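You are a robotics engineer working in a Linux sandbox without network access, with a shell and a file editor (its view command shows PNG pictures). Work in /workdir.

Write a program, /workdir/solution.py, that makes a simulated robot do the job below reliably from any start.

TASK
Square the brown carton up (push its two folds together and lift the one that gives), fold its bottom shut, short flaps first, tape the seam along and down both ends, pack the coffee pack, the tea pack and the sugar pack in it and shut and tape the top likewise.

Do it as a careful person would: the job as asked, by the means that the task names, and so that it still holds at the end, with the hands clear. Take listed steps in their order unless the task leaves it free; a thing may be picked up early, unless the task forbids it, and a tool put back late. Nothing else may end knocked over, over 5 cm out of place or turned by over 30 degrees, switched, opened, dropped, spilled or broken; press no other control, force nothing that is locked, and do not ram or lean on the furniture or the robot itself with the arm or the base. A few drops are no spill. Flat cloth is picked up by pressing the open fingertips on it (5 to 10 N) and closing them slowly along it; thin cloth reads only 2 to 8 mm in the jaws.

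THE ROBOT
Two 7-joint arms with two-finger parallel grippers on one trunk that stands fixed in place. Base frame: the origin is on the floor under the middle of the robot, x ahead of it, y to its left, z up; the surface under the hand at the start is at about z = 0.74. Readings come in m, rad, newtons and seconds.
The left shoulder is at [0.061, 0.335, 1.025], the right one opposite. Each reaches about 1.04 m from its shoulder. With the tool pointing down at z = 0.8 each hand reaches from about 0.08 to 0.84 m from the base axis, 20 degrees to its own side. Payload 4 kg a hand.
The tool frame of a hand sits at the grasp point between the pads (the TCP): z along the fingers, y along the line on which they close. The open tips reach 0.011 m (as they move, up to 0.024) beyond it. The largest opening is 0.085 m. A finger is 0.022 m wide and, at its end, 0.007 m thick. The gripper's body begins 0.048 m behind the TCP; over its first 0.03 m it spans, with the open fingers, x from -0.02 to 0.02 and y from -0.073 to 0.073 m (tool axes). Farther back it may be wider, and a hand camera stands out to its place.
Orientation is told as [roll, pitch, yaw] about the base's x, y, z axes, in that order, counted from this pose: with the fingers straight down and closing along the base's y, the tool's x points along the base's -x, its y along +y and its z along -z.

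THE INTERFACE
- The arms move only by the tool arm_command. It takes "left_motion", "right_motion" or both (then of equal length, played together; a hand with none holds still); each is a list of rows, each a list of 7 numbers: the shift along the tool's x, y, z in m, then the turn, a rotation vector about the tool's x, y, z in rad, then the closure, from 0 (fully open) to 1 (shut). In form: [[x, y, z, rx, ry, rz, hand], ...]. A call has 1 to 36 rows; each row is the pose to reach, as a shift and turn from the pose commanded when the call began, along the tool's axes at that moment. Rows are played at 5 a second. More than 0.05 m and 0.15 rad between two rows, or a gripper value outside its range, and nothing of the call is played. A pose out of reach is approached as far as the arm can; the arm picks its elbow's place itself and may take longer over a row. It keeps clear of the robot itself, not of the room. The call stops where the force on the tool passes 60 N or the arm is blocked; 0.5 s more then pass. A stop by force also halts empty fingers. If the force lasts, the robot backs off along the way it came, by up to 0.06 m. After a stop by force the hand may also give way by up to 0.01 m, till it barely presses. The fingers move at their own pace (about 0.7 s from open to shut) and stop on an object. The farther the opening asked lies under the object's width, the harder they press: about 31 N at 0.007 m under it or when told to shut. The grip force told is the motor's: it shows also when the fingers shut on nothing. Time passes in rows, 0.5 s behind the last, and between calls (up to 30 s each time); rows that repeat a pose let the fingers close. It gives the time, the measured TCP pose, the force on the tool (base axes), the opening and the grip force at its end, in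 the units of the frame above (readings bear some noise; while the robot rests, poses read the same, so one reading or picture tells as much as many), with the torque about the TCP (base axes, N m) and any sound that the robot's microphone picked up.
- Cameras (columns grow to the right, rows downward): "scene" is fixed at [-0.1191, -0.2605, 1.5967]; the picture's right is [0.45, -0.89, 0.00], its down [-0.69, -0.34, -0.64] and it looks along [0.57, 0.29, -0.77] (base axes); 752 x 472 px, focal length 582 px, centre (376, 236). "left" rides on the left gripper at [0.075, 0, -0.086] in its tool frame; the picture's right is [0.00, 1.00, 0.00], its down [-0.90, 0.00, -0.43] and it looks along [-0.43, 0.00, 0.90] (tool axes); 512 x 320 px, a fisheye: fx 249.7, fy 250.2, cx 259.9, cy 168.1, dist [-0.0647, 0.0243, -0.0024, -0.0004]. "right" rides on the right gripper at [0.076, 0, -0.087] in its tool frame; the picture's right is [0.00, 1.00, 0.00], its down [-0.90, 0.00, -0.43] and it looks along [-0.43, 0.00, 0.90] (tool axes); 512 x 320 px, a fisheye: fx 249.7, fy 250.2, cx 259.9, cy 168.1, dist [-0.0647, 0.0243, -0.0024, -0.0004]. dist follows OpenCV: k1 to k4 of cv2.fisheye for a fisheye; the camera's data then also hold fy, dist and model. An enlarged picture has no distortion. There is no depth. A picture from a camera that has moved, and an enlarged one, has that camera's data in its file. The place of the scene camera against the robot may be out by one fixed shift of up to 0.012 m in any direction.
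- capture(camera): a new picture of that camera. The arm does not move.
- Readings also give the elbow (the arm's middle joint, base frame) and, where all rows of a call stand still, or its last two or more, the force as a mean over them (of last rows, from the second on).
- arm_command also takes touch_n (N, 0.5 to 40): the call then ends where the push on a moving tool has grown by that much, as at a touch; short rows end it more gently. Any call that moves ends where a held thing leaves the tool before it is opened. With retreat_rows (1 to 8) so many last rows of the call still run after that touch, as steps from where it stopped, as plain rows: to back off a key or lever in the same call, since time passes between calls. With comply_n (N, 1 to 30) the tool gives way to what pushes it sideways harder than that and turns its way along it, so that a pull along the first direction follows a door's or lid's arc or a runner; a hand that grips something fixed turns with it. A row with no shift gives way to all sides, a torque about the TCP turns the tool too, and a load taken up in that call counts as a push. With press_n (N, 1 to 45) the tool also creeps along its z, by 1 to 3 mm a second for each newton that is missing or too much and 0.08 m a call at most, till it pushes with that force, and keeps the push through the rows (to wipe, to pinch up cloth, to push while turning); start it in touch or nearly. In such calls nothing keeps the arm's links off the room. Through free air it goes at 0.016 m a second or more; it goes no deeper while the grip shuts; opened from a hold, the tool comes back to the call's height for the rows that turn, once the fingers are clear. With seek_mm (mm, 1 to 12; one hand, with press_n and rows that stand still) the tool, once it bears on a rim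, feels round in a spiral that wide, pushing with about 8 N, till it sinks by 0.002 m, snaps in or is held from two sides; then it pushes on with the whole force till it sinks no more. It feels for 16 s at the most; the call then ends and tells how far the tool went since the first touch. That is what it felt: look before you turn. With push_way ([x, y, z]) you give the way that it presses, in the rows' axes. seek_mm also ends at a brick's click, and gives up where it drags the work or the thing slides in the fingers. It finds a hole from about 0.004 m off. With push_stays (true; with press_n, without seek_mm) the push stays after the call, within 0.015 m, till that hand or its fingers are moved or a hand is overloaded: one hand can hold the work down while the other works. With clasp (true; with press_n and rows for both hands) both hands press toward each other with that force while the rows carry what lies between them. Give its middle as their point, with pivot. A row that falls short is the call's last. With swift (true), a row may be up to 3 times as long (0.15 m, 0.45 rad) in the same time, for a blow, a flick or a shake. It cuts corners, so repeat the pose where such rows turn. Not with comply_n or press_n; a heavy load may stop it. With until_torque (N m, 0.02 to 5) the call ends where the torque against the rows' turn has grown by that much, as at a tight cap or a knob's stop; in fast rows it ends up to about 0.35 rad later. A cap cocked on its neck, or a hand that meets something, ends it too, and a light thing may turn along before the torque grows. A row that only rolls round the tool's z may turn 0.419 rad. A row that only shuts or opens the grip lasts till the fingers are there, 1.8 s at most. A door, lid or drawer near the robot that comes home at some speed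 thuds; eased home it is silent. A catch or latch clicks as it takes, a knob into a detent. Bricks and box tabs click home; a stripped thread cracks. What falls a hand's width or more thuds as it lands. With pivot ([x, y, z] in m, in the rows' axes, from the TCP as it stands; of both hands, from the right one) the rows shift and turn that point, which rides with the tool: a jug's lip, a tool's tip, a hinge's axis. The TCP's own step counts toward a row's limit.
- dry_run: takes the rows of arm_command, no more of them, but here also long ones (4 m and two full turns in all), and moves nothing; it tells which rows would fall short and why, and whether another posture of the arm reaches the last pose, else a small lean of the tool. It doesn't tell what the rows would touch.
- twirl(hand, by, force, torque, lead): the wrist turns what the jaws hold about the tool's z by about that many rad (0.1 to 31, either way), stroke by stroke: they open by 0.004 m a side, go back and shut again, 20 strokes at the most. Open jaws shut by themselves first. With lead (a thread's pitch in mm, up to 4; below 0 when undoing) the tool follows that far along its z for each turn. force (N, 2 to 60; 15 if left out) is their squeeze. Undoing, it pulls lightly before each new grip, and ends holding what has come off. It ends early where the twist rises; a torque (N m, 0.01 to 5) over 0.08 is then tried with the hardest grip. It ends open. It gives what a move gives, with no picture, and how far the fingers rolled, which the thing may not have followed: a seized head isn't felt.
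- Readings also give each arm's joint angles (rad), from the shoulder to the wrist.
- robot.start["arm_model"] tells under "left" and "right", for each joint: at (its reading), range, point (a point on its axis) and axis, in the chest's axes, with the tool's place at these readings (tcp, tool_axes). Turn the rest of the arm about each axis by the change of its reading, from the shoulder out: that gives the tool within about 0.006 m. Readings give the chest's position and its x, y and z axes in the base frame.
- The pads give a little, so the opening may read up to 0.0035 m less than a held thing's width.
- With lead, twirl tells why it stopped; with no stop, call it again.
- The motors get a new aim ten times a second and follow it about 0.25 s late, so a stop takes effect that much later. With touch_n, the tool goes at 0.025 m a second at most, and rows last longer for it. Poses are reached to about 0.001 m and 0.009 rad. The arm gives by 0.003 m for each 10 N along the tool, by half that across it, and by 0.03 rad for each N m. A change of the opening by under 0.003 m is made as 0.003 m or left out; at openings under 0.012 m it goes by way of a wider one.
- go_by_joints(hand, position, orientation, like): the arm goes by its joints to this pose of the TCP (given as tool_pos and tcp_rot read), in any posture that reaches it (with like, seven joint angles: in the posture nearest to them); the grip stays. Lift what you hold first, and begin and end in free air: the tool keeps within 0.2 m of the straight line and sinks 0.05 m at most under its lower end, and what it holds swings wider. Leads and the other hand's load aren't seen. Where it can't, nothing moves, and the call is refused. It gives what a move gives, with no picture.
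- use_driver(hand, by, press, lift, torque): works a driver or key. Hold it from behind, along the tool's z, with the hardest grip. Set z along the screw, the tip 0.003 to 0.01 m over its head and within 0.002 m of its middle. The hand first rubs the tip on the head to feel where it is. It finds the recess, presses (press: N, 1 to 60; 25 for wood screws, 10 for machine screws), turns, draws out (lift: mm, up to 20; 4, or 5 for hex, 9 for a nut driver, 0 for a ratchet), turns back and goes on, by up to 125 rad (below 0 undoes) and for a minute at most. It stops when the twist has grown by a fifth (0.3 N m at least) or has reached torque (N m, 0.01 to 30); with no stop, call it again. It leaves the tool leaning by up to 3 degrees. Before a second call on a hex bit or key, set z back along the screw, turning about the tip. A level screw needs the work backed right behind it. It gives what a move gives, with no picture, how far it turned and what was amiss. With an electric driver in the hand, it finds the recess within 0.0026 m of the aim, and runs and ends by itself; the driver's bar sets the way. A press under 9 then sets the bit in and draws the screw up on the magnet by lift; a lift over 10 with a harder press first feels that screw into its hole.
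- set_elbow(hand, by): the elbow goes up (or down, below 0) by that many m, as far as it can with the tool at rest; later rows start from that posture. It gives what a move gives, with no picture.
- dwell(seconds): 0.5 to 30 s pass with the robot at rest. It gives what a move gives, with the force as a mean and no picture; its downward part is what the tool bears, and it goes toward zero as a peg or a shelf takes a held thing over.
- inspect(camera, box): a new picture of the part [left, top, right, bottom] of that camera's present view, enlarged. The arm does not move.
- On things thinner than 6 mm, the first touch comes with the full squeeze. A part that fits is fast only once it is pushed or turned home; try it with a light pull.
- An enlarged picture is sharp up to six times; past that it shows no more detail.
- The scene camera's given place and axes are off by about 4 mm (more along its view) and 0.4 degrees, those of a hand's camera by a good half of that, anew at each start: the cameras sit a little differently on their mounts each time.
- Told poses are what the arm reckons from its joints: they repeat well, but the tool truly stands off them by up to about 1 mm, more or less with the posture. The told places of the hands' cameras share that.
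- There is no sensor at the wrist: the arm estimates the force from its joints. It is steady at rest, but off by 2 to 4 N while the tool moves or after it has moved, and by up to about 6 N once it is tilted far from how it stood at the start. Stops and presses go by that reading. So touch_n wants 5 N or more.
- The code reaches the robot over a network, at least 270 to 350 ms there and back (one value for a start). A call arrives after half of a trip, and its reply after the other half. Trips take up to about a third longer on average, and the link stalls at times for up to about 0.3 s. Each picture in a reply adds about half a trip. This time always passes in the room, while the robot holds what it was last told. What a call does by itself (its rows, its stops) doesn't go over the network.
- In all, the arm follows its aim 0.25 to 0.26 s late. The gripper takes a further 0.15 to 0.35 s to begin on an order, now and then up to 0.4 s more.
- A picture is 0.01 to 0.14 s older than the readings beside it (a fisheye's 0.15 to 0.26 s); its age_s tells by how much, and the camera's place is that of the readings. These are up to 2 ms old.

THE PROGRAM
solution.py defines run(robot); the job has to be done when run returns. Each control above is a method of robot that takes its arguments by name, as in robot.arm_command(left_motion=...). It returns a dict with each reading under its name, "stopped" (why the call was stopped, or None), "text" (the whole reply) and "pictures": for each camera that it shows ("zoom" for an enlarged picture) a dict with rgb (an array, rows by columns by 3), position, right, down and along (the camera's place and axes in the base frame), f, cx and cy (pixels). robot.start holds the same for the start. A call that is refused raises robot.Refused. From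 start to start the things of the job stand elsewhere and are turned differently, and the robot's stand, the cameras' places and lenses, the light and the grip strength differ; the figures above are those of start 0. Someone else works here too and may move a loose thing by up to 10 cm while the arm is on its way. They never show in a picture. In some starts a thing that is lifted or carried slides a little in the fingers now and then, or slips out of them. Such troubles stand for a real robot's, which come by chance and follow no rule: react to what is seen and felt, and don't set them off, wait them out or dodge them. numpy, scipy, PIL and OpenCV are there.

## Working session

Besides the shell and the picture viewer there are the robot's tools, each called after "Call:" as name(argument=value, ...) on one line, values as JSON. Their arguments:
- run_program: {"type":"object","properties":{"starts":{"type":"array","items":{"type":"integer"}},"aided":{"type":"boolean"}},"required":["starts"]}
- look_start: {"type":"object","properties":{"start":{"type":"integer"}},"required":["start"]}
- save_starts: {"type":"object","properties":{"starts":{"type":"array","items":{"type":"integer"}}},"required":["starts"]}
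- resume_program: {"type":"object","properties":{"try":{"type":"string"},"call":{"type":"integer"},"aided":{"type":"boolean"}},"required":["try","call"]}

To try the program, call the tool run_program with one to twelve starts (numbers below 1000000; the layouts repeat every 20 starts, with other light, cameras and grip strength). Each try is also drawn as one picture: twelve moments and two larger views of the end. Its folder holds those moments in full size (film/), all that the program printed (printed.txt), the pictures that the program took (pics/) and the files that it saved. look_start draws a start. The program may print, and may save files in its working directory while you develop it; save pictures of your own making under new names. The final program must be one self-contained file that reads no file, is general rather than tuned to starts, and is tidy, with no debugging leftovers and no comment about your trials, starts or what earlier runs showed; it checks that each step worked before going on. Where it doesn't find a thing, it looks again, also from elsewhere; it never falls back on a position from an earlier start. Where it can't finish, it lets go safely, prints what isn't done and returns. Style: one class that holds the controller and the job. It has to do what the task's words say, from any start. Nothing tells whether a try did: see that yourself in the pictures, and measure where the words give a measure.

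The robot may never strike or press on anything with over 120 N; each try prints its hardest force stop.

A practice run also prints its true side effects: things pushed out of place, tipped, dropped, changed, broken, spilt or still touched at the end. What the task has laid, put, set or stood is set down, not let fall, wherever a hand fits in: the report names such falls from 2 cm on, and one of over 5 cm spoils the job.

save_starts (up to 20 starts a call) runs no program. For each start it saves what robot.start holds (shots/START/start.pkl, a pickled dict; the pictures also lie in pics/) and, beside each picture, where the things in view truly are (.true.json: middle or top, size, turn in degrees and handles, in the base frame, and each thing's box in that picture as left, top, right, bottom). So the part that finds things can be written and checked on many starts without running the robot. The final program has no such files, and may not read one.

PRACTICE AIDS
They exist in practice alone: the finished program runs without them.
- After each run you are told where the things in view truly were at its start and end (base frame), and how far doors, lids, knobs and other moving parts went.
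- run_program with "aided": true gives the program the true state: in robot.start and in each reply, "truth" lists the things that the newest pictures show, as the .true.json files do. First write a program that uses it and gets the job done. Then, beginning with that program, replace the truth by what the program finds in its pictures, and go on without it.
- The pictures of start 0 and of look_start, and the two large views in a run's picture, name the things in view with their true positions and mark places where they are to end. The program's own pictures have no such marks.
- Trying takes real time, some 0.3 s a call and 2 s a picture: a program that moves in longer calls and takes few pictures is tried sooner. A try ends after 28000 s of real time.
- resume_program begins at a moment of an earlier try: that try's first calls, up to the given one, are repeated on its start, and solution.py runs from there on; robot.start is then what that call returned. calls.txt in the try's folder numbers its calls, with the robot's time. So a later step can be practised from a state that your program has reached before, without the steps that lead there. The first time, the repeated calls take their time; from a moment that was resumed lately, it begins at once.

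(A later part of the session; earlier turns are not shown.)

```bash
cd /workdir; sed -n 760,1060p src/main.py; cat src/dev.py; cat mk2.py
```

```text
        self.clasping = True
        if (self.force("left") - self.force("right")) @ line < 2 * least:
            raise Failed("the carton is not between the hands")

    def swivel(self, place, rim, yaw):
        """Clasp the standing carton from left and right and slide it to the work spot, turned to this yaw."""
        skew = wrap(place[2], np.pi / 2)
        half = LONG if abs(np.sin(place[2])) > 0.7 else SHORT
        here, there = vec(place[0], place[1], skew), vec(*self.spot[:2], skew + yaw - place[2])

        def pose(hand, share, gap, up=0.0):
            where = here + share * (there - here)
            out = SIDE[hand] * turn(Z, where[2]) @ Y
            return tip_at(on_table(where) + (half + gap) * out + (rim - 0.03 + up) * Z, leaning(out, 4, -out), 0.06, 1)

        def arc(hand):
            return [pose(hand, share, -0.003) for share in np.linspace(0, 1, 10)]

        self.approach({h: [pose(h, 0, 0.025, 0.13), *arc(h)] for h in HANDS})
        self.both(lambda h: [pose(h, 0, 0.025)])
        self.clasp(lambda h: arc(h)[:1], turn(Z, skew) @ Y, 3)
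        self.both(arc, speed=0.08, spin=0.4)
        self.both(lambda h: [pose(h, 1, 0.012)], speed=0.04)
        self.clasping = False
        self.both(lambda h: [pose(h, 1, 0.012, 0.05), pose(h, 0.83, 0.04, 0.09), pose(h, 0.55, 0.06, 0.13),
                             pose(h, 0.28, 0.06, 0.13), pose(h, 0, 0.06, 0.13)])

    def settle(self, rim, yaw):
        """The place of the standing carton, once it is at the work spot with its seam at this yaw."""
        for _ in range(3):
            place, self.views = self.find_carton(walls_outline(rim), yaw)
            if (abs(place - vec(*self.spot[:2], yaw)) < (0.015, 0.015, 0.05)).all():
                return place
            self.swivel(place, rim, yaw)
        raise Failed("the carton does not stay at the work spot")

    def quarter_turn(self, place, rim):
        yaw = np.pi / 2 * round(place[2] / (np.pi / 2))
        self.swivel(place, rim, yaw + self.sense() * np.pi / 2)
        return self.settle(rim, np.pi / 2 - yaw)

    def sense(self):
        """Which way the carton is turned: the arm on whose side it stands takes the far wall."""
        return 1 if self.spot[1] < 0.03 else -1

    def fold_short(self, place, rim, over):
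        """Fold both short flaps in, past shut, and hold them till their creases have set."""
        def pose(hand, angle):
            out, a = SIDE[hand] * heading(place[2]), rad(angle)
            along, face = Z * np.cos(a) - out * np.sin(a), out * np.cos(a) + Z * np.sin(a)
            point = on_table(place) + 0.1 * out + (rim - BOARD) * Z + np.interp(angle, [68, 88], [0.056, 0.042]) * along
            return tip_at(point + BOARD * face, leaning(out, 15, out), 0.0, np.interp(angle, [68, 88], [-1, 1]))

        self.approach({h: [moved(pose(h, -20), 0.06 * Z), pose(h, 90)] for h in HANDS})
        self.both(lambda h: [pose(h, -20)])
        self.both(lambda h: [pose(h, a) for a in (*range(-10, over, 10), over)], speed=0.05)
        self.call("dwell", seconds=6)
        self.both(lambda h: [pose(h, a) for a in range(over - 10, int(0.6 * over) - 20, -10)], speed=0.05)
        self.spread(0.03, 0.08)

    def short_flaps_down(self, place, rim):
        """Tell by a look straight down whether neither short flap still stands."""
        self.approach({h: [(on_table(place, vec(0.127 * SIDE[h], 0, rim + 0.15)), axes(-Z, -SIDE[h] * Y), 0.085)] for h in HANDS})
        for hand in HANDS:
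            view = self.look(hand)
            flap = [[on_table(place, vec(SIDE[hand] * LONG, y, rim + z)) for y in (-0.03, 0, 0.03)] for z in (0.045, 0.06)]
            if sample(view, tint(view, "brown"), np.array(flap)).mean() > 0.7:
                return False
        return True

    def fold_long(self, place, rim, packed):
        """Fold both long flaps shut and hold them till their creases have set."""
        left = heading(place[2] + np.pi / 2)

        def pose(hand, angle, up=0.0):
            out, a = SIDE[hand] * left, rad(angle)
            along, face = Z * np.cos(a) - out * np.sin(a), out * np.cos(a) + Z * np.sin(a)
            point = on_table(place) + 0.07 * out + (rim + up) * Z + np.interp(angle, [58, 72], [0.052, 0.032]) * along
            return tip_at(point + BOARD * face, leaning(out, 25, out), 0.04, np.interp(angle, [58, 72], [-1, 1]))

        def fold(hand):
            return [*(pose(hand, a) for a in range(-10, 91, 10)), pose(hand, 90, -0.008)]

        def pin(up):
            return tip_at(on_table(place) + 0.026 * left + (rim + up) * Z, leaning(left, 5, left), 0.085)

        routes = {h: [pose(h, -20, 0.06), *fold(h)] for h in HANDS}
        if packed:      # the short flaps could not be bent far, so one hand keeps them down at first
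            self.approach(dict(routes, left=[pin(0.11), pin(0), *fold("left")]))
            self.move("left", pin(0.05), pin(0), speed=0.06)
            if self.move("left", pin(-0.03), speed=0.02, touch_n=15):
                self.shift("left", -0.003 * Z, speed=0.02)
            self.move("right", pose("right", -20))
            self.move("right", *fold("right"), speed=0.05)
            self.move("left", pin(0.095), pose("left", -20, 0.05), pose("left", -20), speed=0.1)
            self.move("left", *fold("left"), speed=0.05)
        else:
            self.approach(routes)
            self.both(lambda h: [pose(h, -20)])
            self.both(fold, speed=0.05)
        self.call("dwell", seconds=4)
        shut = all(self.force(hand)[2] < 25 for hand in HANDS)
        self.spread(0.02, 0.05, speed=0.05)
        if not shut:
            raise Failed("the long flaps do not lie flat")

    def shut(self, rim, packed):
        for _ in range(3):
            place = self.settle(rim, np.pi / 2)
            self.fold_short(place, rim, 108 if packed else 158)
            if self.short_flaps_down(place, rim):
                return self.fold_long(self.quarter_turn(self.settle(rim, np.pi / 2), rim), rim, packed)
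        raise Failed("the short flaps do not stay down")

    def turn_upright(self):
        self.roll_over(self.settle(BOTTOM_RIM, np.pi / 2), 0.10, 0.0755, 180, 0)

    # ---- the tape gun

    def gun_grip(self, place):
        return on_table(place, GRIP_FROM_HUB), axes(-Z, heading(place[2]))

    def hub_in_hand(self):
        """Where the hub of the held gun is, in the axes of the hand."""
        view, (p, R), step = self.look("right"), self.measured("right"), 0.0005
        plane = HUB + step * np.dstack([*np.mgrid[-100:100, -100:100], np.zeros((200, 200))])
        red = (sample(view, tint(view, "red"), p + plane @ R.T) > 0.5).astype(np.uint8)
        rims = cv2.findContours(cv2.morphologyEx(red, cv2.MORPH_OPEN, np.ones((5, 5), np.uint8)),
                                cv2.RETR_EXTERNAL, cv2.CHAIN_APPROX_NONE)[0]
        if not rims:
            return np.full(3, np.inf)
        (column, row), radius = cv2.minEnclosingCircle(max(rims, key=cv2.contourArea))
        camera = (view["position"] - p) @ R
        return camera + (plane[0, 0] + step * vec(row, column, 0) - camera) * HUB_RADIUS / (radius * step)

    def seated(self, pose):
        """The hand's pose that puts the gun where it would be at this pose had it not slid in the jaws."""
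        pitch = 0.9 * self.slid[2] / HUB[0]
        R = pose[1] @ turn(Y, pitch)
        return pose[0] - (self.slid[0] + pitch * HUB[2]) * R[:, 0], R

    def find_gun(self, then):
        """Bring the right hand over the gun's handle, where a close look shows it."""
        for _ in range(4):
            expected = self.places["gun"]
            grip = self.gun_grip(expected)
            self.approach({"right": [moved(grip, 0.17 * Z) + (0.05,), grip, *then]})
            if not self.find("gun", [self.look("right")]):
                self.search("gun")
            elif np.linalg.norm(self.places["gun"][:2] - expected[:2]) < 0.015:
                return self.gun_grip(self.places["gun"])
        raise Failed("the tape gun could not be reached")

    def tape(self, place, rim):
        """Lay one strip up the far end wall and along the seam; tell if it ran unbroken."""
        def hold(up):
            return tip_at(on_table(place, vec(-0.06, 0, rim + up)), leaning(-X, 25, X), 0.06, -1)

        def gun(x, up):
            R = turn(Z, place[2]) @ axes(Y, -Z)
            return self.seated((on_table(place, vec(x, 0, rim + up)) - R @ ROLLER, R))

        def roll_to(x):
            ahead = (x - (self.p["right"] + self.R["right"] @ ROLLER - on_table(place)) @ heading(place[2])) * heading(place[2])
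            still = [(self.p["right"], self.R["right"])] * 5
            self.move("right", *still, moved(still[0], ahead), speed=0.03, press_n=9, push_way=(-Z @ self.R["right"]).tolist())

        self.slid = np.zeros(3)
        swing = vec(self.spot[0] + 0.05, self.spot[1] - 0.2, TABLE + 0.28)
        upright = [(swing, axes(-Z, X)), (swing, axes(Y, -Z))]
        grip = self.find_gun([*upright, gun(0.135, -0.06), gun(-0.09, 0.01)])
        if self.gun_home is None:
            self.gun_home = self.places["gun"]
        self.approach({"left": [hold(0.1), hold(0)]})
        self.move("left", hold(0.06), hold(-0.0055), speed=0.05)
        if not 3 < self.force("left")[2] < 25:
            raise Failed("the flaps do not lie flat under the hand")
        self.move("right", moved(grip, 0.04 * Z))
        if self.move("right", grip, touch_n=12) or not self.grip("right", HANDLE_WIDTH):
            raise Slipped("the tape gun was not in the jaws")
        seat = self.hub_in_hand()
        self.move("right", moved(grip, 0.2 * Z), speed=0.1)
        self.move("right", *upright, speed=0.15, spin=0.5)
        p, R = gun(0.135, 0.035)
        self.move("right", (vec(p[0], swing[1], p[2]), R), (p, R), speed=0.15)
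        self.slid = np.clip(self.hub_in_hand() - seat, -0.02, 0.02)
        whole = False
        if abs(self.slid).max() < 0.012:
            self.move("right", gun(0.135, 0.035), gun(0.135, -0.062), speed=0.1)
            self.move("right", gun(0.119, -0.062), gun(0.103, -0.052), gun(0.103, -0.042), speed=0.02)
            self.heard = []
            self.move("right", gun(0.103, 0.005), gun(0.102, 0.016), gun(0.092, 0.012), speed=0.02)
            roll_to(0.03)
            self.move("left", hold(0.03), moved(hold(0.12), 0.22 * Y))
            roll_to(-0.088)
            whole = "snap" not in self.heard and self.heard.count("rip") >= 6
            self.shift("right", 0.025 * Z, speed=0.05)
            self.resync("right")
            p, R = gun(-0.07, 0.12)
            self.move("right", (p, turn(Y, rad(25)) @ R), speed=0.08)     # drawn away and tipped, the tape parts at the blade
        else:
            self.move("left", hold(0.06), moved(hold(0.12), 0.22 * Y))
        self.move("right", (vec(*swing[:2], self.p["right"][2]), upright[1][1]), *upright[::-1], speed=0.15, spin=0.5)
        self.lay_gun_down(seat)
        return whole

    def lay_gun_down(self, seat):
        grip = self.gun_grip(self.gun_home)
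        self.move("right", moved(grip, 0.2 * Z), moved(grip, 0.08 * Z), speed=0.15)
        self.slid = np.clip(self.hub_in_hand() - seat, -0.02, 0.02)
        grip = self.seated(grip)
        self.move("right", moved(grip, 0.02 * Z), speed=0.08)
        self.move("right", moved(grip, -0.012 * Z), touch_n=10)
        self.release("right", 0.05)
        self.move("right", moved(grip, 0.1 * Z))
        self.places["gun"] = self.gun_home

    def taped(self, place, rim):
        """Whether tape shows all along the seam, and for each hand whether it does on the end wall that it faces."""
        def redder(view, points):
            across = np.array([0, 0.008, -0.008, 0.045, -0.045, 0.052, -0.052])[:, None] * Y
            colour = sample(view, view["colour"], on_table(place, np.array(points)[:, None] + across))
            on, beside = (cv2.cvtColor(c.mean(1)[None], cv2.COLOR_RGB2HSV)[0, :, 0] for c in (colour[:, :3], colour[:, 3:]))
            return beside - on
        seam = np.max([redder(view, [vec(x, 0, rim) for x in np.linspace(-0.09, 0.09, 13)]) for view in self.views], 0)
        ends = {view["hand"]: redder(view, [vec(SIDE[view["hand"]] * (LONG + BOARD / 2), 0, rim - down)
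                                            for down in (0.012, 0.022, 0.032)]) for view in self.views}
        self.note("taped", np.round(seam), {h: np.round(e) for h, e in ends.items()})
        return seam.min() > 2, {hand: end.min() > 2 for hand, end in ends.items()}

    def seal(self, rim):
        """Tape the seam from each end wall in turn, until it is covered and taped down both."""
        place, whole = self.settle(rim, 0), [False, False]
        leaving = "left" if self.sense() > 0 else "right"
        for attempt in range(6):
            end = attempt % 2
            for _ in range(3):
                try:
                    whole[end] = whole[end] or self.tape(place, rim)
                except Slipped:
                    print("The tape gun is not in the hand; looking for it.")
                    self.jaws("right", 0.085)
                    self.search("gun")
                if whole[end]:
                    break
                place = self.settle(rim, 0)
            place = self.quarter_turn(self.settle(rim, 0), rim)
            seam, ends = self.taped(place, rim)
            whole[end] = whole[end] and ends[leaving] and seam
            if all(whole) and all(ends.values()):
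                return
            place = self.quarter_turn(place, rim)
        raise Failed("the tape does not cover the seam and both ends")

    # ---- the job

    def note(self, *a):
        pass

    def steps(self):
        return [("find the things", self.survey),
                ("make room for the carton", self.make_room),
                ("square the carton up", self.square_up),
                ("fold the bottom shut", lambda: self.shut(BOTTOM_RIM, False)),
                ("tape the bottom", lambda: self.seal(BOTTOM_RIM)),
                ("turn the carton upright", self.turn_upright),
                ("pack the coffee, the tea and the sugar", self.fill),
                ("fold the top shut", lambda: self.shut(TOP_RIM, True)),
                ("tape the top", lambda: self.seal(TOP_RIM))]

    def let_go(self):
        """Set down whatever the hands hold and take them out of the way."""
        if self.clasping:
            self.spread(0, -0.12, touch_n=8)
            apart = 0.03 * unit(self.p["left"] - self.p["right"])
            self.both(lambda h: [(self.p[h] + SIDE[h] * apart, self.R[h])], speed=0.04)
        for hand in HANDS:
            if self.held[hand]:
                self.shift(hand, (TABLE + 0.02 - self.p[hand][2]) * Z, touch_n=8)
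                self.release(hand, self.opening(hand) + 0.012)
        self.rise(*HANDS)

    def run(self):
        steps = self.steps()
        try:
            while steps:
                steps[0][1]()
                print("Done:", steps.pop(0)[0])
        except (Failed, self.robot.Refused) as reason:
            print(f"Stopped, because {reason}. Not done:", "; ".join(name for name, _ in steps))
        try:
            self.let_go()
        except (Failed, self.robot.Refused) as reason:
            print(f"The hands could not be taken clear, because {reason}.")


def run(robot):
    CartonPacker(robot).run()


# ======== development only ========
import pickle, base64, zlib, sys, time as _time
_fit = fit
FITS = []
def fit(*a):
    r = _fit(*a); FITS.append(round(float(r[1]), 2)); return r

class Dev(CartonPacker):
    def __init__(self, robot):
        if STATE:
            S = pickle.loads(zlib.decompress(base64.b64decode(STATE)))
            robot.start = dict(robot.start, arm_model=S["model"]); robot.start.setdefault("chest position", S["chest"])
        super().__init__(robot)
        self.T, self.shots, self.depth = {}, [], 0
        if STATE: self.__dict__.update(S)
    def note(self, *a):
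        print(f"{self.now['time']:.0f}", *a)
    def st(self, hand):
        L = self.now
        return f"{hand[0]}{np.round(L[hand+'_tool_pos'],4).tolist()} F{L[hand+'_force']} w{L[hand+'_gripper_width']}"
    def call(self, control, **args):
        who = [f.f_code.co_name for f in self.frames() if f.f_code.co_name not in ("call", "play", "follow", "move", "both", "shift", "<lambda>", "wrapper", "<listcomp>", "<genexpr>")][0]
        try:
            r = super().call(control, **args)
        except self.robot.Refused as e:
            self.note("REFUSED", who, control, args.get("hand"), str(e)[:200]); raise
        if control == "capture":
            self.T.update({t["name"].replace("brown carton ", ""): t for t in r.get("truth", [])}); self.lastT = r.get("truth", [])
        else:
            hands = [h for h in HANDS if h + "_motion" in args or args.get("hand") == h] or HANDS
            extra = [l[:150] for l in r["text"].split("\n") if any(k in l for k in ("reach", "heard", "slid", "short"))]
            if r["stopped"]: extra.append("touch" if "as much as was asked" in r["stopped"] else "STOP " + r["stopped"][:110])
            if extra or who not in ("approach", "rise", "jaws", "spread"):
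                self.note("  .", who, *[self.st(h) for h in hands], *(["! " + " | ".join(extra)] if extra else []))
        return r
    def frames(self):
        f = sys._getframe(1)
        while f: yield f; f = f.f_back
    def posture(self, hand, poses):
        q, cost = super().posture(hand, poses)
        if cost > 0.9 and sys._getframe(1).f_code.co_name == "approach": self.note("cost", hand, sys._getframe(2).f_code.co_name, np.round(q, 1), round(cost, 2))
        return q, cost
    def look(self, hand):
        v = super().look(hand)
        self.shots.append(dict(time=self.now["time"], view={k: x for k, x in v.items() if k != "colour"}, truth=getattr(self, "lastT", []), cast=self.cast[hand],
                               who=[f.f_code.co_name for f in self.frames()][1:5]))
        return v
    def carton_truth(self):
        T = self.T; c = T.get("brown carton")
        if not c: return ""
        return f"true {c['centre']} {c['yaw']:.0f} " + " ".join(f"{''.join(w[0] for w in k.split())}={v['now']:.0f}" for k, v in sorted(T.items()) if abs(v.get("now", 0)) > 1.5)
    def find(self, name, views):
        FITS.clear(); ok = super().find(name, views); p = self.places.get(name, np.zeros(3))
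        t = self.T.get({"gun": "red tape gun", "flat carton": "brown carton"}.get(name, name + " pack")); e = ""
        if t and ok:
            c, yaw = vec(*t["centre"]), rad(t["yaw"])
            if name == "gun": c = vec(*t["handles"][0]) + turn(Z, yaw) @ vec(0.131, 0.0265, 0)
            if name == "flat carton": c = c + 0.07 * heading(yaw); yaw += np.pi / 2
            e = f"err {np.round((p[:2]-c[:2])*1e3,1).tolist()} {np.degrees(wrap(p[2]-yaw)):.1f}"
        self.note("find", name, ok, np.round(p, 3).tolist(), FITS, e); return ok
    def find_carton(self, outline, yaw):
        FITS.clear()
        try: p, v = super().find_carton(outline, yaw)
        except Failed: self.note("carton?", FITS, self.carton_truth()); raise
        self.note("carton", np.round(p, 4).tolist(), FITS, self.carton_truth()); return p, v
    def choose_spot(self):
        super().choose_spot(); self.note("spot", np.round(self.spot, 3), "edge", GRID[self.bench][:, 0].min().round(3), "left", GRID[self.bench][:, 1].max().round(3))
    def hub_in_hand(self):
        h = super().hub_in_hand(); self.note("hub", np.round(h * 1e3, 1)); return h
    def stow(self, name):
        try: super().stow(name)
        finally: self.note("stowed", name, FITS[-1:], self.T.get(name + " pack", {}).get("centre"))
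    def steps(self):
        def wrap_step(k, step):
            def wrapper():
                S = {n: v for n, v in self.__dict__.items() if n not in ("robot", "now", "shots", "views", "T", "lastT")}
                pickle.dump((self.now["time"], S), open(f"state{k}.pkl", "wb")); self.note("== step", k, f"cpu {_time.process_time():.0f}")
                step()
            return wrapper
        return [(n, wrap_step(k, s)) for k, (n, s) in enumerate(super().steps())][FIRST:LAST]

def run(robot):
    import io, contextlib
    job, out = Dev(robot), io.StringIO()
    try:
        with contextlib.redirect_stdout(out):
            job.run()
    finally:
        open("log.txt", "w").write(out.getvalue())
        pickle.dump(job.shots, open("shots.pkl", "wb"))
        print("\n".join(l[:200] for l in out.getvalue().split("\n") if l.startswith(("Stopped", "The "))) or "all done")
"""mk2.py [run first [last]] | final"""
import sys,glob,pickle,base64,zlib,re
a=sys.argv[1:]; main=open('src/main.py').read()
if a[:1]==['final']:
    open('solution.py','w').write(main); sys.exit()
state=None; first=0; last=None
if a and a[0]!='-':
    d=sorted(glob.glob('runs/'+a[0]+'*'))[0]; first=int(a[1]); t,S=pickle.load(open(f'{d}/state{first}.pkl','rb'))
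    state=base64.b64encode(zlib.compress(pickle.dumps(S))).decode()
    L=[l.split() for l in open(d+'/calls.txt') if l[0].isdigit()]
    print('resume',d,min(L,key=lambda l:abs(float(l[1])-t)),t)
if len(a)>2: last=int(a[2])
open('solution.py','w').write(main[:main.index('def run(robot):')]+open('src/dev.py').read()+f'\nSTATE={state!r}\nFIRST,LAST={first},{last}\n')
```

```bash
cd /workdir; python3 mk2.py
```

```text
(no output)
```

Call:
run_program(starts=[5], aided=true)

```text
start 5: the program ran to its end; ended at 1121 s after 380 calls; force stops 0; side effects: tea pack was let fall 4 cm into its place; picture: runs/037_start5/film.png
truly, at the start (base frame, m): brown carton middle [0.446, -0.056, 0.742], turned -76.0 degrees; coffee pack middle [0.324, 0.219, 0.76], turned 125.0 degrees; brown carton inside top [0.403, -0.067, 0.813], turned -76.0 degrees; tea pack middle [0.453, 0.131, 0.759], turned -40.0 degrees; sugar pack middle [0.668, 0.156, 0.756], turned 117.0 degrees; brown carton back wall middle [0.48, -0.191, 0.751], turned to 178.0 degrees (shut 90.0, open 0.0); brown carton back top flap middle [0.564, -0.17, 0.751], turned to 0.0 degrees (shut 90.0, open 0.0); brown carton back bottom flap middle [0.396, -0.212, 0.751], turned to 0.0 degrees (shut 90.0, open 0.0); brown carton front top flap middle [0.53, -0.035, 0.742], turned to 0.0 degrees (shut 90.0, open 0.0); carton leaflet middle [0.766, -0.149, 0.873], turned -92.0 degrees; brown carton left wall middle [0.438, -0.026, 0.748], turned to 2.0 degrees (shut 90.0, open 0.0); red tape gun middle [0.457, -0.407, 0.769], turned 0.0 degrees; brown carton left top flap middle [0.518, -0.006, 0.748], turned to 0.0 degrees (shut 90.0, open 0.0); brown carton front bottom flap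 middle [0.362, -0.077, 0.742], turned to 0.0 degrees (shut 90.0, open 0.0); brown carton left bottom flap middle [0.359, -0.047, 0.748], turned to 0.0 degrees (shut 90.0, open 0.0); serving board middle [0.48, 0.465, 0.748], turned -90.0 degrees
truly, at the end (base frame, m): brown carton middle [0.526, -0.051, 0.792], turned -91.0 degrees; coffee pack middle [0.454, 0.0, 0.767], turned 90.0 degrees; brown carton inside top [0.454, -0.05, 0.748], turned -91.0 degrees; tea pack middle [0.454, -0.107, 0.766], turned 89.0 degrees; sugar pack middle [0.668, 0.156, 0.756], turned 117.0 degrees; brown carton back top flap middle [0.382, -0.048, 0.879], turned to 0.1 degrees (shut 90.0, open 0.0); brown carton right top flap middle [0.452, -0.152, 0.875], turned to -0.4 degrees (shut 90.0, open 0.0); brown carton front top flap middle [0.527, -0.051, 0.879], turned to -1.4 degrees (shut 90.0, open 0.0); brown carton left top flap middle [0.456, 0.052, 0.875], turned to -0.0 degrees (shut 90.0, open 0.0); brown carton back wall middle [0.382, -0.048, 0.792], turned to 90.1 degrees (shut 90.0, open 0.0); brown carton right wall middle [0.451, -0.152, 0.792], turned to 89.9 degrees (shut 90.0, open 0.0); brown carton left wall middle [0.456, 0.052, 0.792], turned to 89.9 degrees (shut 90.0, open 0.0); brown carton right bottom flap middle [0.452, -0.116, 0.746], turned to 89.9 degrees (shut 90.0, open 0.0); brown carton back bottom flap middle [0.418, -0.049, 0.742], turned to 90.1 degrees (shut 90.0, open 0.0); brown carton front bottom flap middle [0.49, -0.051, 0.742], turned to 90.2 degrees (shut 90.0, open 0.0); brown carton left bottom flap middle [0.455, 0.016, 0.746], turned to 89.9 degrees (shut 90.0, open 0.0)
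truly, parts that move: brown carton back wall turns from 90 (shut) to 0 (open) degrees: 178 at the start, 45 to 178 on the way, 90.1 at the end; brown carton back top flap turns from 90 (shut) to 0 (open) degrees: 0 at the start, -1.2 to 2.7 on the way, 0.1 at the end; brown carton back bottom flap turns from 90 (shut) to 0 (open) degrees: 0 at the start, 0 to 90.3 on the way, 90.1 at the end; brown carton front top flap turns from 90 (shut) to 0 (open) degrees: 0 at the start, -2.5 to 1.8 on the way, -1.4 at the end; brown carton left wall turns from 90 (shut) to 0 (open) degrees: 2 at the start, 2 to 135 on the way, 89.9 at the end; brown carton left top flap turns from 90 (shut) to 0 (open) degrees: 0 at the start, 0 to 0 on the way, -0 at the end; brown carton front bottom flap turns from 90 (shut) to 0 (open) degrees: 0 at the start, 0 to 90.3 on the way, 90.2 at the end; brown carton left bottom flap turns from 90 (shut) to 0 (open) degrees: 0 at the start, 0 to 148.7 on the way, 89.9 at the end
The tape gun is not in the hand; looking for it.
Stopped, because the tea did not come to stand. Not done: pack the coffee, the tea and the sugar; fold the top shut; tape the top
```

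```bash
cd /workdir; cat runs/037_start5/log.txt | cut -c1-220 | head -150
```

```text
0 == step 0 cpu 0
37 find flat carton True [0.466, -0.125, 0.237] [0.82, 0.07] err [3.5, -0.8] -0.4
37 find gun True [0.497, -0.398, 0.011] [0.29, 0.3, 0.92] err [1.8, 0.1] 0.6
37 find coffee True [0.324, 0.223, -0.967] [0.28, 0.76, 0.76, 0.22] err [-0.4, 3.6] -0.4
37 find tea True [0.455, 0.132, -0.684] [0.61, 0.27, 0.12, 0.15] err [2.0, 1.5] 0.8
37 find sugar True [0.67, 0.157, -1.094] [0.11, 0.87, 0.87, 0.3] err [1.5, 0.5] 0.3
Done: find the things
37 == step 1 cpu 4
37 spot [ 0.45  -0.045  0.74 ] edge 0.26 left 0.32
55 find tea True [0.454, 0.129, -0.713] [1.0, 0.08] err [0.6, -1.6] -0.9
57   . take l[0.454, 0.1295, 0.8152] F[1.0, 0.8, -0.1] w0.0704
60   . take l[0.4525, 0.1293, 0.7747] F[-0.1, 0.9, -0.3] w0.0704
64   . put l[0.4548, 0.1649, 0.8449] F[-0.5, 0.3, -1.8] w0.0493
66   . put l[0.4549, 0.1654, 0.795] F[0.1, 0.4, -1.2] w0.0493
68   . put l[0.4555, 0.1649, 0.7755] F[0.2, 1.1, 0.7] w0.0493 ! touch
71   . put l[0.4544, 0.1646, 0.8446] F[0.2, 0.2, -1.0] w0.0598
Done: make room for the carton
71 == step 2 cpu 6
82 find flat carton True [0.465, -0.125, 0.24] [0.74, 0.16, 0.15] err [2.4, -0.7] -0.2
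92   . slide_flat l[0.4391, -0.0177, 0.7887] F[0.9, 1.1, -1.4] w0.0 r[0.4914, -0.2315, 0.7893] F[0.9, -0.4, 1.2] w0.0
95   . slide_flat l[0.4394, -0.0175, 0.7736] F[-0.5, 1.7, 0.8] w0.0 ! touch
98   . slide_flat r[0.491, -0.2314, 0.7754] F[0.5, 0.1, 1.8] w0.0 ! touch
101   . slide_flat l[0.4508, -0.0061, 0.7737] F[0.6, 0.0, 1.5] w0.0 r[0.4532, -0.2256, 0.7759] F[5.1, 0.9, 5.1] w0.0
111 find flat carton True [0.452, -0.115, 0.009] [0.75, 0.15, 0.14] err [1.2, -0.2] 0.5
120   . open_out l[0.452, 0.0843, 0.7741] F[-0.1, 1.0, -0.1] w0.0503 r[0.4519, -0.318, 0.7762] F[2.3, 0.1, 0.3] w0.0503
123   . open_out l[0.4522, 0.0843, 0.7621] F[-0.2, 1.1, 0.2] w0.0503 ! touch
124   . open_out l[0.452, 0.0844, 0.7633] F[0.1, 1.2, -0.7] w0.0503
126   . open_out r[0.4524, -0.3184, 0.7638] F[1.9, 0.3, 1.5] w0.0503 ! touch
127   . open_out r[0.4518, -0.3181, 0.766] F[0.1, 1.0, -0.9] w0.0503
131   . open_out l[0.4531, 0.0674, 0.7626] F[-0.2, 23.0, 5.2] w0.0507 r[0.454, -0.3, 0.7759] F[0.7, -25.4, 1.0] w0.0507
134   . open_out l[0.453, 0.0694, 0.762] F[0.3, 9.3, 1.2] w0.0503 r[0.4528, -0.2684, 0.8495] F[-0.3, -9.8, 4.1] w0.0507
136   . open_out l[0.4529, 0.0694, 0.762] F[0.4, 9.3, 1.2] w0.0503 r[0.4528, -0.2682, 0.8497] F[-0.4, -9.7, 4.2] w0.0507
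142   . open_out l[0.4533, 0.0816, 0.7637] F[-0.2, 8.7, -2.0] w0.0503 r[0.4525, -0.1198, 0.8997] F[0.2, -6.6, 10.3] w0.0415
144   . open_out l[0.4524, 0.0927, 0.766] F[-0.3, 1.7, -1.7] w0.0503
146   . open_out l[0.4519, 0.2213, 0.843] F[-1.6, 0.6, -0.2] w0.0503
150   . open_out r[0.4539, -0.0553, 0.8651] F[-1.8, -7.5, 18.6] w0.0513
154   . open_out l[0.4518, 0.2209, 0.8431] F[-1.6, 0.7, -0.3] w0.0503 r[0.454, -0.0547, 0.8652] F[-1.7, -6.7, 18.8] w0.0513
155   . open_out r[0.4522, -0.0688, 0.8724] F[0.3, 1.0, 2.3] w0.05 ! STOP stopped in row 4 (right hand): the held thing left the tool; the commanded pose is now the measured one
159   . open_out r[0.4523, -0.157, 0.9049] F[2.2, -0.5, 3.7] w0.05
161   . open_out r[0.4515, -0.1867, 0.933] F[0.0, 0.1, -1.4] w0.0496
172 carton [0.4559, -0.0473, 0.0138] [0.81] true [0.453, -0.049, 0.742] -90 bw=90 lw=90 rw=90
172 cost left roll_over [-0.3  0.5 -0.3  1.6 -0.9  1.6  1.6] 1.12
198   . roll_over l[0.4599, 0.1036, 0.8238] F[-1.8, 0.6, -2.2] w0.0452 r[0.4641, -0.1972, 0.8237] F[2.9, -0.5, 0.5] w0.0452
200   . clasp l[0.4624, 0.0806, 0.8249] F[-2.0, 17.8, 3.2] w0.0377 r[0.4646, -0.1755, 0.8255] F[1.0, -16.9, 4.5] w0.0371
204   . roll_over l[0.4526, 0.0791, 0.9076] F[-1.3, 18.0, -3.3] w0.0462 r[0.4522, -0.1686, 0.9091] F[1.7, -13.9, -0.5] w0.0473
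210   . roll_over l[0.4532, 0.079, 0.908] F[-1.3, 17.5, -4.5] w0.0462 r[0.4522, -0.1686, 0.9091] F[2.5, -14.6, -1.0] w0.0462
212   . roll_over l[0.4421, 0.0812, 0.8862] F[-0.1, 16.7, -2.8] w0.0456 r[0.4416, -0.1711, 0.8881] F[0.8, -15.9, 1.5] w0.0459
214   . roll_over l[0.4399, 0.0906, 0.8681] F[0.3, 0.7, -3.2] w0.0439 r[0.439, -0.1808, 0.8686] F[2.0, 1.4, -1.4] w0.0439 ! STOP stopped in row 6 (right hand): the held thing left the tool; the commanded pose is now the 
215   . roll_over l[0.4399, 0.0907, 0.8681] F[0.3, 0.8, -3.2] w0.0439 r[0.439, -0.1807, 0.8685] F[1.8, 1.5, -1.4] w0.0439
217   . roll_over l[0.4395, 0.1606, 1.0191] F[0.2, 1.1, -1.7] w0.0439 r[0.4396, -0.2505, 1.0185] F[0.0, 0.5, -1.8] w0.0439
Done: square the carton up
217 == step 3 cpu 9
235 carton [0.45, -0.045, 1.5787] [0.66] true [0.377, -0.045, 0.861] -89 bw=91 lw=89 rw=89
242   . fold_short l[0.4496, 0.0944, 0.9814] F[-0.7, 0.4, 0.2] w0.0 r[0.4513, -0.1842, 0.9816] F[-0.2, -2.0, 0.1] w0.0
247   . fold_short l[0.4491, 0.0279, 0.8983] F[-0.7, -3.3, 0.6] w0.0 r[0.4501, -0.1187, 0.8979] F[1.2, 4.4, 0.8] w0.0
254   . fold_short l[0.449, 0.0283, 0.898] F[-0.7, -2.9, 0.3] w0.0 r[0.4499, -0.1189, 0.8978] F[1.5, 4.3, 0.3] w0.0
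256   . fold_short l[0.45, 0.0142, 0.9461] F[-0.6, 0.4, -1.1] w0.0 r[0.4504, -0.1039, 0.9464] F[-0.1, 0.4, 0.1] w0.0
301 carton [0.448, -0.0467, 1.6062] [0.94] true [0.377, -0.044, 0.861] -89 bw=92 lbf=89 lw=88 rbf=90 rw=88
325   . swivel l[0.4429, 0.0917, 0.9014] F[-0.3, 1.7, 0.0] w0.0605 r[0.4528, -0.1859, 0.9005] F[1.9, 0.0, 1.4] w0.0605
327   . clasp l[0.4449, 0.0687, 0.9005] F[0.5, 9.1, 1.2] w0.0605 r[0.4522, -0.1622, 0.9006] F[1.6, -8.7, 0.3] w0.0605
333   . swivel l[0.3336, -0.0461, 0.9001] F[-7.4, 1.7, 1.1] w0.0605 r[0.5657, -0.0457, 0.9015] F[10.2, -1.5, -1.4] w0.0605
334   . swivel l[0.3232, -0.0456, 0.9011] F[0.1, 1.2, -0.3] w0.0605 r[0.5756, -0.0451, 0.9005] F[0.9, -0.5, -0.6] w0.0605
339   . swivel l[0.442, 0.1268, 1.0304] F[-0.3, 0.9, -0.1] w0.0605 r[0.4539, -0.2209, 1.0302] F[1.0, -0.2, -2.0] w0.0605
361 carton [0.451, -0.0432, -0.0098] [0.68] true [0.449, -0.116, 0.861] 0 bw=90 lbf=89 lw=90 rbf=89 rw=90
370   . fold_long l[0.4519, 0.0672, 0.976] F[-1.4, 1.5, -0.1] w0.0405 r[0.4501, -0.1539, 0.9756] F[1.3, 0.4, -0.9] w0.0401
373   . fold_long l[0.4523, -0.0046, 0.9383] F[-0.3, 6.3, 7.1] w0.0408 r[0.4516, -0.082, 0.9386] F[-1.3, -4.5, 10.0] w0.0405
378   . fold_long l[0.4523, -0.0048, 0.938] F[-0.1, 6.1, 7.0] w0.0408 r[0.4516, -0.082, 0.9386] F[-1.3, -4.5, 9.9] w0.0405
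Done: fold the bottom shut
380 == step 4 cpu 12
387 carton [0.451, -0.0425, -0.0138] [0.71] true [0.45, -0.114, 0.861] 0 bbf=52 bw=90 fbf=52 lbf=89 lw=90 rbf=90 rw=90
397 find gun True [0.496, -0.396, 0.001] [1.0, 0.21] err [1.1, 2.3] 0.0
407   . tape l[0.3934, -0.0429, 0.9353] F[0.5, 2.5, 11.3] w0.0605
408   . tape r[0.4257, -0.4231, 0.8098] F[0.2, 0.4, 1.1] w0.0503
411   . tape r[0.4256, -0.4224, 0.7697] F[1.6, -1.6, 0.6] w0.0503
412 hub [ 69.4 -26.9 -28.8]
416   . tape r[0.4262, -0.4231, 0.97] F[0.5, -2.0, -5.3] w0.0221
422   . tape r[0.4999, -0.2448, 1.0197] F[2.7, 1.1, -4.3] w0.0221
426   . tape r[0.6184, -0.0456, 1.124] F[2.5, 0.1, -4.4] w0.0221
426 hub [ 69.  -27.  -29.1]
428   . tape r[0.6184, -0.046, 1.0274] F[2.7, 0.8, -4.5] w0.0221
431   . tape r[0.5886, -0.0461, 1.0479] F[8.8, 2.1, -5.7] w0.0224 ! heard: rip
436   . tape r[0.5757, -0.0453, 1.1018] F[1.5, 0.0, -5.3] w0.0221 ! heard: rip, rip
440   . roll_to r[0.5135, -0.0438, 1.0999] F[3.8, 0.9, 5.1] w0.0221 ! heard: rip, rip, rip
442   . tape l[0.3933, -0.0029, 0.9797] F[0.9, 0.7, -1.1] w0.0598 ! STOP stopped in row 3 (left hand): the held thing left the tool; the commanded pose is now the measured one
444   . tape l[0.3929, 0.1777, 1.054] F[0.3, 0.8, -0.9] w0.0598
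450   . roll_to r[0.3957, -0.0417, 1.0996] F[4.4, 3.2, 5.8] w0.0221 ! heard: rip, rip, rip, rip
451   . tape r[0.3958, -0.0427, 1.1217] F[2.4, 2.1, -6.1] w0.0221
453   . tape r[0.4142, -0.0429, 1.2093] F[1.5, 0.4, -5.4] w0.0221 ! heard: snap
461   . tape r[0.4994, -0.244, 1.0183] F[0.7, -1.1, -3.2] w0.0221
464   . lay_gun_down r[0.4236, -0.4208, 0.8475] F[2.2, -1.1, -5.5] w0.0221
464 hub [ 70.9 -27.1 -29. ]
466   . lay_gun_down r[0.4226, -0.4206, 0.7877] F[1.1, -0.3, -2.7] w0.0221
468   . lay_gun_down r[0.4222, -0.4211, 0.7702] F[1.9, -1.5, -3.6] w0.0221 ! touch
471   . lay_gun_down r[0.4254, -0.4219, 0.8701] F[2.4, 0.8, 0.2] w0.0496
486 carton [0.4508, -0.043, -0.0118] [0.75] true [0.449, -0.115, 0.861] -1 bbf=90 bw=90 fbf=90 lbf=90 lw=90 rbf=90 rw=90
510   . swivel l[0.452, 0.0663, 0.9] F[0.2, 1.3, -0.5] w0.0598 r[0.449, -0.1519, 0.9002] F[1.0, -1.8, 0.0] w0.0605
512   . clasp l[0.4527, 0.0432, 0.9001] F[-0.5, 11.6, 0.7] w0.0598 r[0.45, -0.1287, 0.8996] F[1.6, -11.2, -0.4] w0.0605
518   . swivel l[0.3633, -0.046, 0.9006] F[-11.4, 3.1, 1.9] w0.0598 r[0.5365, -0.0476, 0.9007] F[12.4, -3.3, -2.4] w0.0605
519   . swivel l[0.3535, -0.0452, 0.9005] F[0.4, 1.9, -0.3] w0.0598 r[0.5455, -0.0449, 0.8996] F[0.1, -2.3, 1.6] w0.0605
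523   . swivel l[0.4527, 0.1016, 1.0301] F[0.8, 2.5, -1.0] w0.0598 r[0.4491, -0.1869, 1.0305] F[1.7, -2.5, 0.9] w0.0605
545 carton [0.4505, -0.047, 1.559] [0.72] true [0.522, -0.047, 0.861] 90 bbf=90 bw=90 fbf=90 lbf=90 lw=90 rbf=90 rw=90
545 taped [5. 5. 4. 3. 4. 4. 4. 4. 4. 4. 4. 4. 4.] {'left': array([3., 3., 3.], dtype=float32), 'right': array([ 1., -1.,  0.], dtype=float32)}
569   . swivel l[0.4518, 0.092, 0.901] F[0.6, 2.0, -0.1] w0.0598 r[0.4485, -0.1863, 0.9005] F[1.1, -1.7, 0.4] w0.0605
571   . clasp l[0.4529, 0.0688, 0.9002] F[1.3, 8.8, 0.7] w0.0598 r[0.4493, -0.1623, 0.9007] F[0.1, -8.6, 1.3] w0.0609
577   . swivel l[0.3332, -0.0448, 0.8988] F[-6.5, 2.4, -0.5] w0.0598 r[0.5653, -0.0463, 0.9003] F[7.5, -2.6, 0.3] w0.0605
578   . swivel l[0.3238, -0.0451, 0.9011] F[-0.3, 1.4, 0.0] w0.0598 r[0.5756, -0.0449, 0.9002] F[-0.6, -0.3, -0.5] w0.0605
582   . swivel l[0.453, 0.1276, 1.0302] F[0.0, 1.0, -0.2] w0.0598 r[0.448, -0.2211, 1.0308] F[1.9, -1.5, -1.9] w0.0605
605 carton [0.4505, -0.044, -0.0039] [0.72] true [0.449, 0.028, 0.861] -180 bbf=90 bw=90 fbf=90 lbf=90 lw=90 rbf=90 rw=90
614 find gun True [0.493, -0.392, 0.004] [1.0, 0.2] err [1.5, 2.4] 0.2
623   . tape l[0.3923, -0.0446, 0.9348] F[-1.0, 2.0, 10.1] w0.0609
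624   . tape r[0.4231, -0.4189, 0.8099] F[1.2, -0.4, 1.2] w0.0503
627   . tape r[0.4234, -0.4184, 0.7691] F[0.8, -0.6, 0.1] w0.0503
628 hub [ 69.1 -26.5 -29. ]
632   . tape r[0.4231, -0.4192, 0.9706] F[1.8, -1.8, -3.9] w0.0221
638   . tape r[0.5003, -0.2453, 1.0205] F[1.7, 0.8, -3.5] w0.0221
642   . tape r[0.6182, -0.0456, 1.1245] F[2.5, 1.3, -4.9] w0.0221
642 hub [ 68.9 -27.  -28.4]
644   . tape r[0.6181, -0.0456, 1.0277] F[3.9, 0.7, -3.7] w0.0221
647   . tape r[0.5884, -0.0465, 1.0477] F[7.6, -0.7, -6.7] w0.0224 ! heard: rip
652   . tape r[0.5751, -0.0459, 1.1015] F[3.5, 1.1, -4.0] w0.0221 ! heard: rip
656   . roll_to r[0.5134, -0.0447, 1.1] F[3.6, 0.6, 3.8] w0.0221 ! heard: rip, rip, rip
659   . tape l[0.3934, 0.1753, 1.0545] F[1.0, 1.4, -1.3] w0.0598
665   . roll_to r[0.3953, -0.0447, 1.0998] F[4.2, 0.7, 4.8] w0.0221 ! heard: rip, rip, rip, rip
666   . tape r[0.3945, -0.045, 1.1221] F[2.0, 0.1, -5.4] w0.0221
668   . tape r[0.4123, -0.0445, 1.2097] F[3.1, 0.8, -4.9] w0.0221 ! heard: snap
676   . tape r[0.4997, -0.2448, 1.0196] F[0.8, -1.2, -4.0] w0.0221
678   . lay_gun_down r[0.4267, -0.4231, 0.9315] F[2.2, -1.9, 1.6] w0.0105 ! heard: thud | STOP stopped in row 9 (right hand): the held thing left the tool; the commanded pose is now the measured one
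The tape gun is not in the hand; looking for it.
703 find gun True [0.491, -0.464, -0.024] [0.31, 0.98, 0.16] err [3.0, -2.4] -0.3
711 carton [0.4505, -0.044, 0.0079] [0.73] true [0.449, 0.027, 0.861] -180 bbf=90 bw=90 fbf=90 lbf=90 lw=90 rbf=90 rw=90
720 find gun True [0.49, -0.46, -0.017] [1.0, 0.22] err [1.3, 1.8] 0.0
728   . tape l[0.3928, -0.0455, 0.9349] F[-0.8, 2.5, 10.2] w0.0609
730   . tape r[0.419, -0.4851, 0.8101] F[1.0, 0.1, -0.1] w0.0503
733   . tape r[0.4192, -0.4853, 0.7702] F[1.8, -1.1, 1.8] w0.0503
734 hub [ 69.3 -26.8 -28.4]
738   . tape r[0.4188, -0.4854, 0.9702] F[1.6, 0.5, -4.2] w0.0221
744   . tape r[0.4998, -0.2463, 1.02] F[4.4, -0.6, -3.4] w0.0221
748   . tape r[0.6175, -0.0439, 1.1244] F[3.4, 0.7, -4.3] w0.0221
748 hub [ 66.9 -26.5  22.4]
751   . tape l[0.3928, 0.1759, 1.0536] F[0.4, 1.3, -0.2] w0.0598
758   . tape r[0.5001, -0.2446, 1.0196] F[2.7, -1.2, -2.9] w0.0221
761   . lay_gun_down r[0.4266, -0.4234, 0.8514] F[1.5, -1.1, 3.0] w0.0221
761 hub [ 70.3 -27.2  17.9]
763   . lay_gun_down r[0.4316, -0.4228, 0.7931] F[1.4, -0.8, 3.4] w0.0221
765   . lay_gun_down r[0.4317, -0.4224, 0.7931] F[1.5, -2.2, 0.6] w0.0221 ! touch
767   . lay_gun_down r[0.4332, -0.4228, 0.8724] F[0.6, -0.5, 0.7] w0.0503
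782 carton [0.4477, -0.0294, 0.0126] [0.92] true [0.447, 0.045, 0.861] -179 bbf=90 bw=90 fbf=90 ftf=2 lbf=90 lw=90 rbf=90 rw=90
805   . swivel l[0.4467, 0.0791, 0.8996] F[0.6, 1.9, -0.2] w0.0598 r[0.4491, -0.1384, 0.8999] F[0.2, -1.0, 2.1] w0.0605
807   . clasp l[0.4474, 0.0566, 0.8996] F[-0.9, 12.3, 0.1] w0.0598 r[0.4492, -0.1153, 0.8993] F[1.4, -13.6, 1.8] w0.0605
810   . swivel l[0.4512, 0.0417, 0.8998] F[-0.3, 12.7, 0.8] w0.0598 r[0.451, -0.1304, 0.8998] F[1.8, -11.1, 1.4] w0.0605
```

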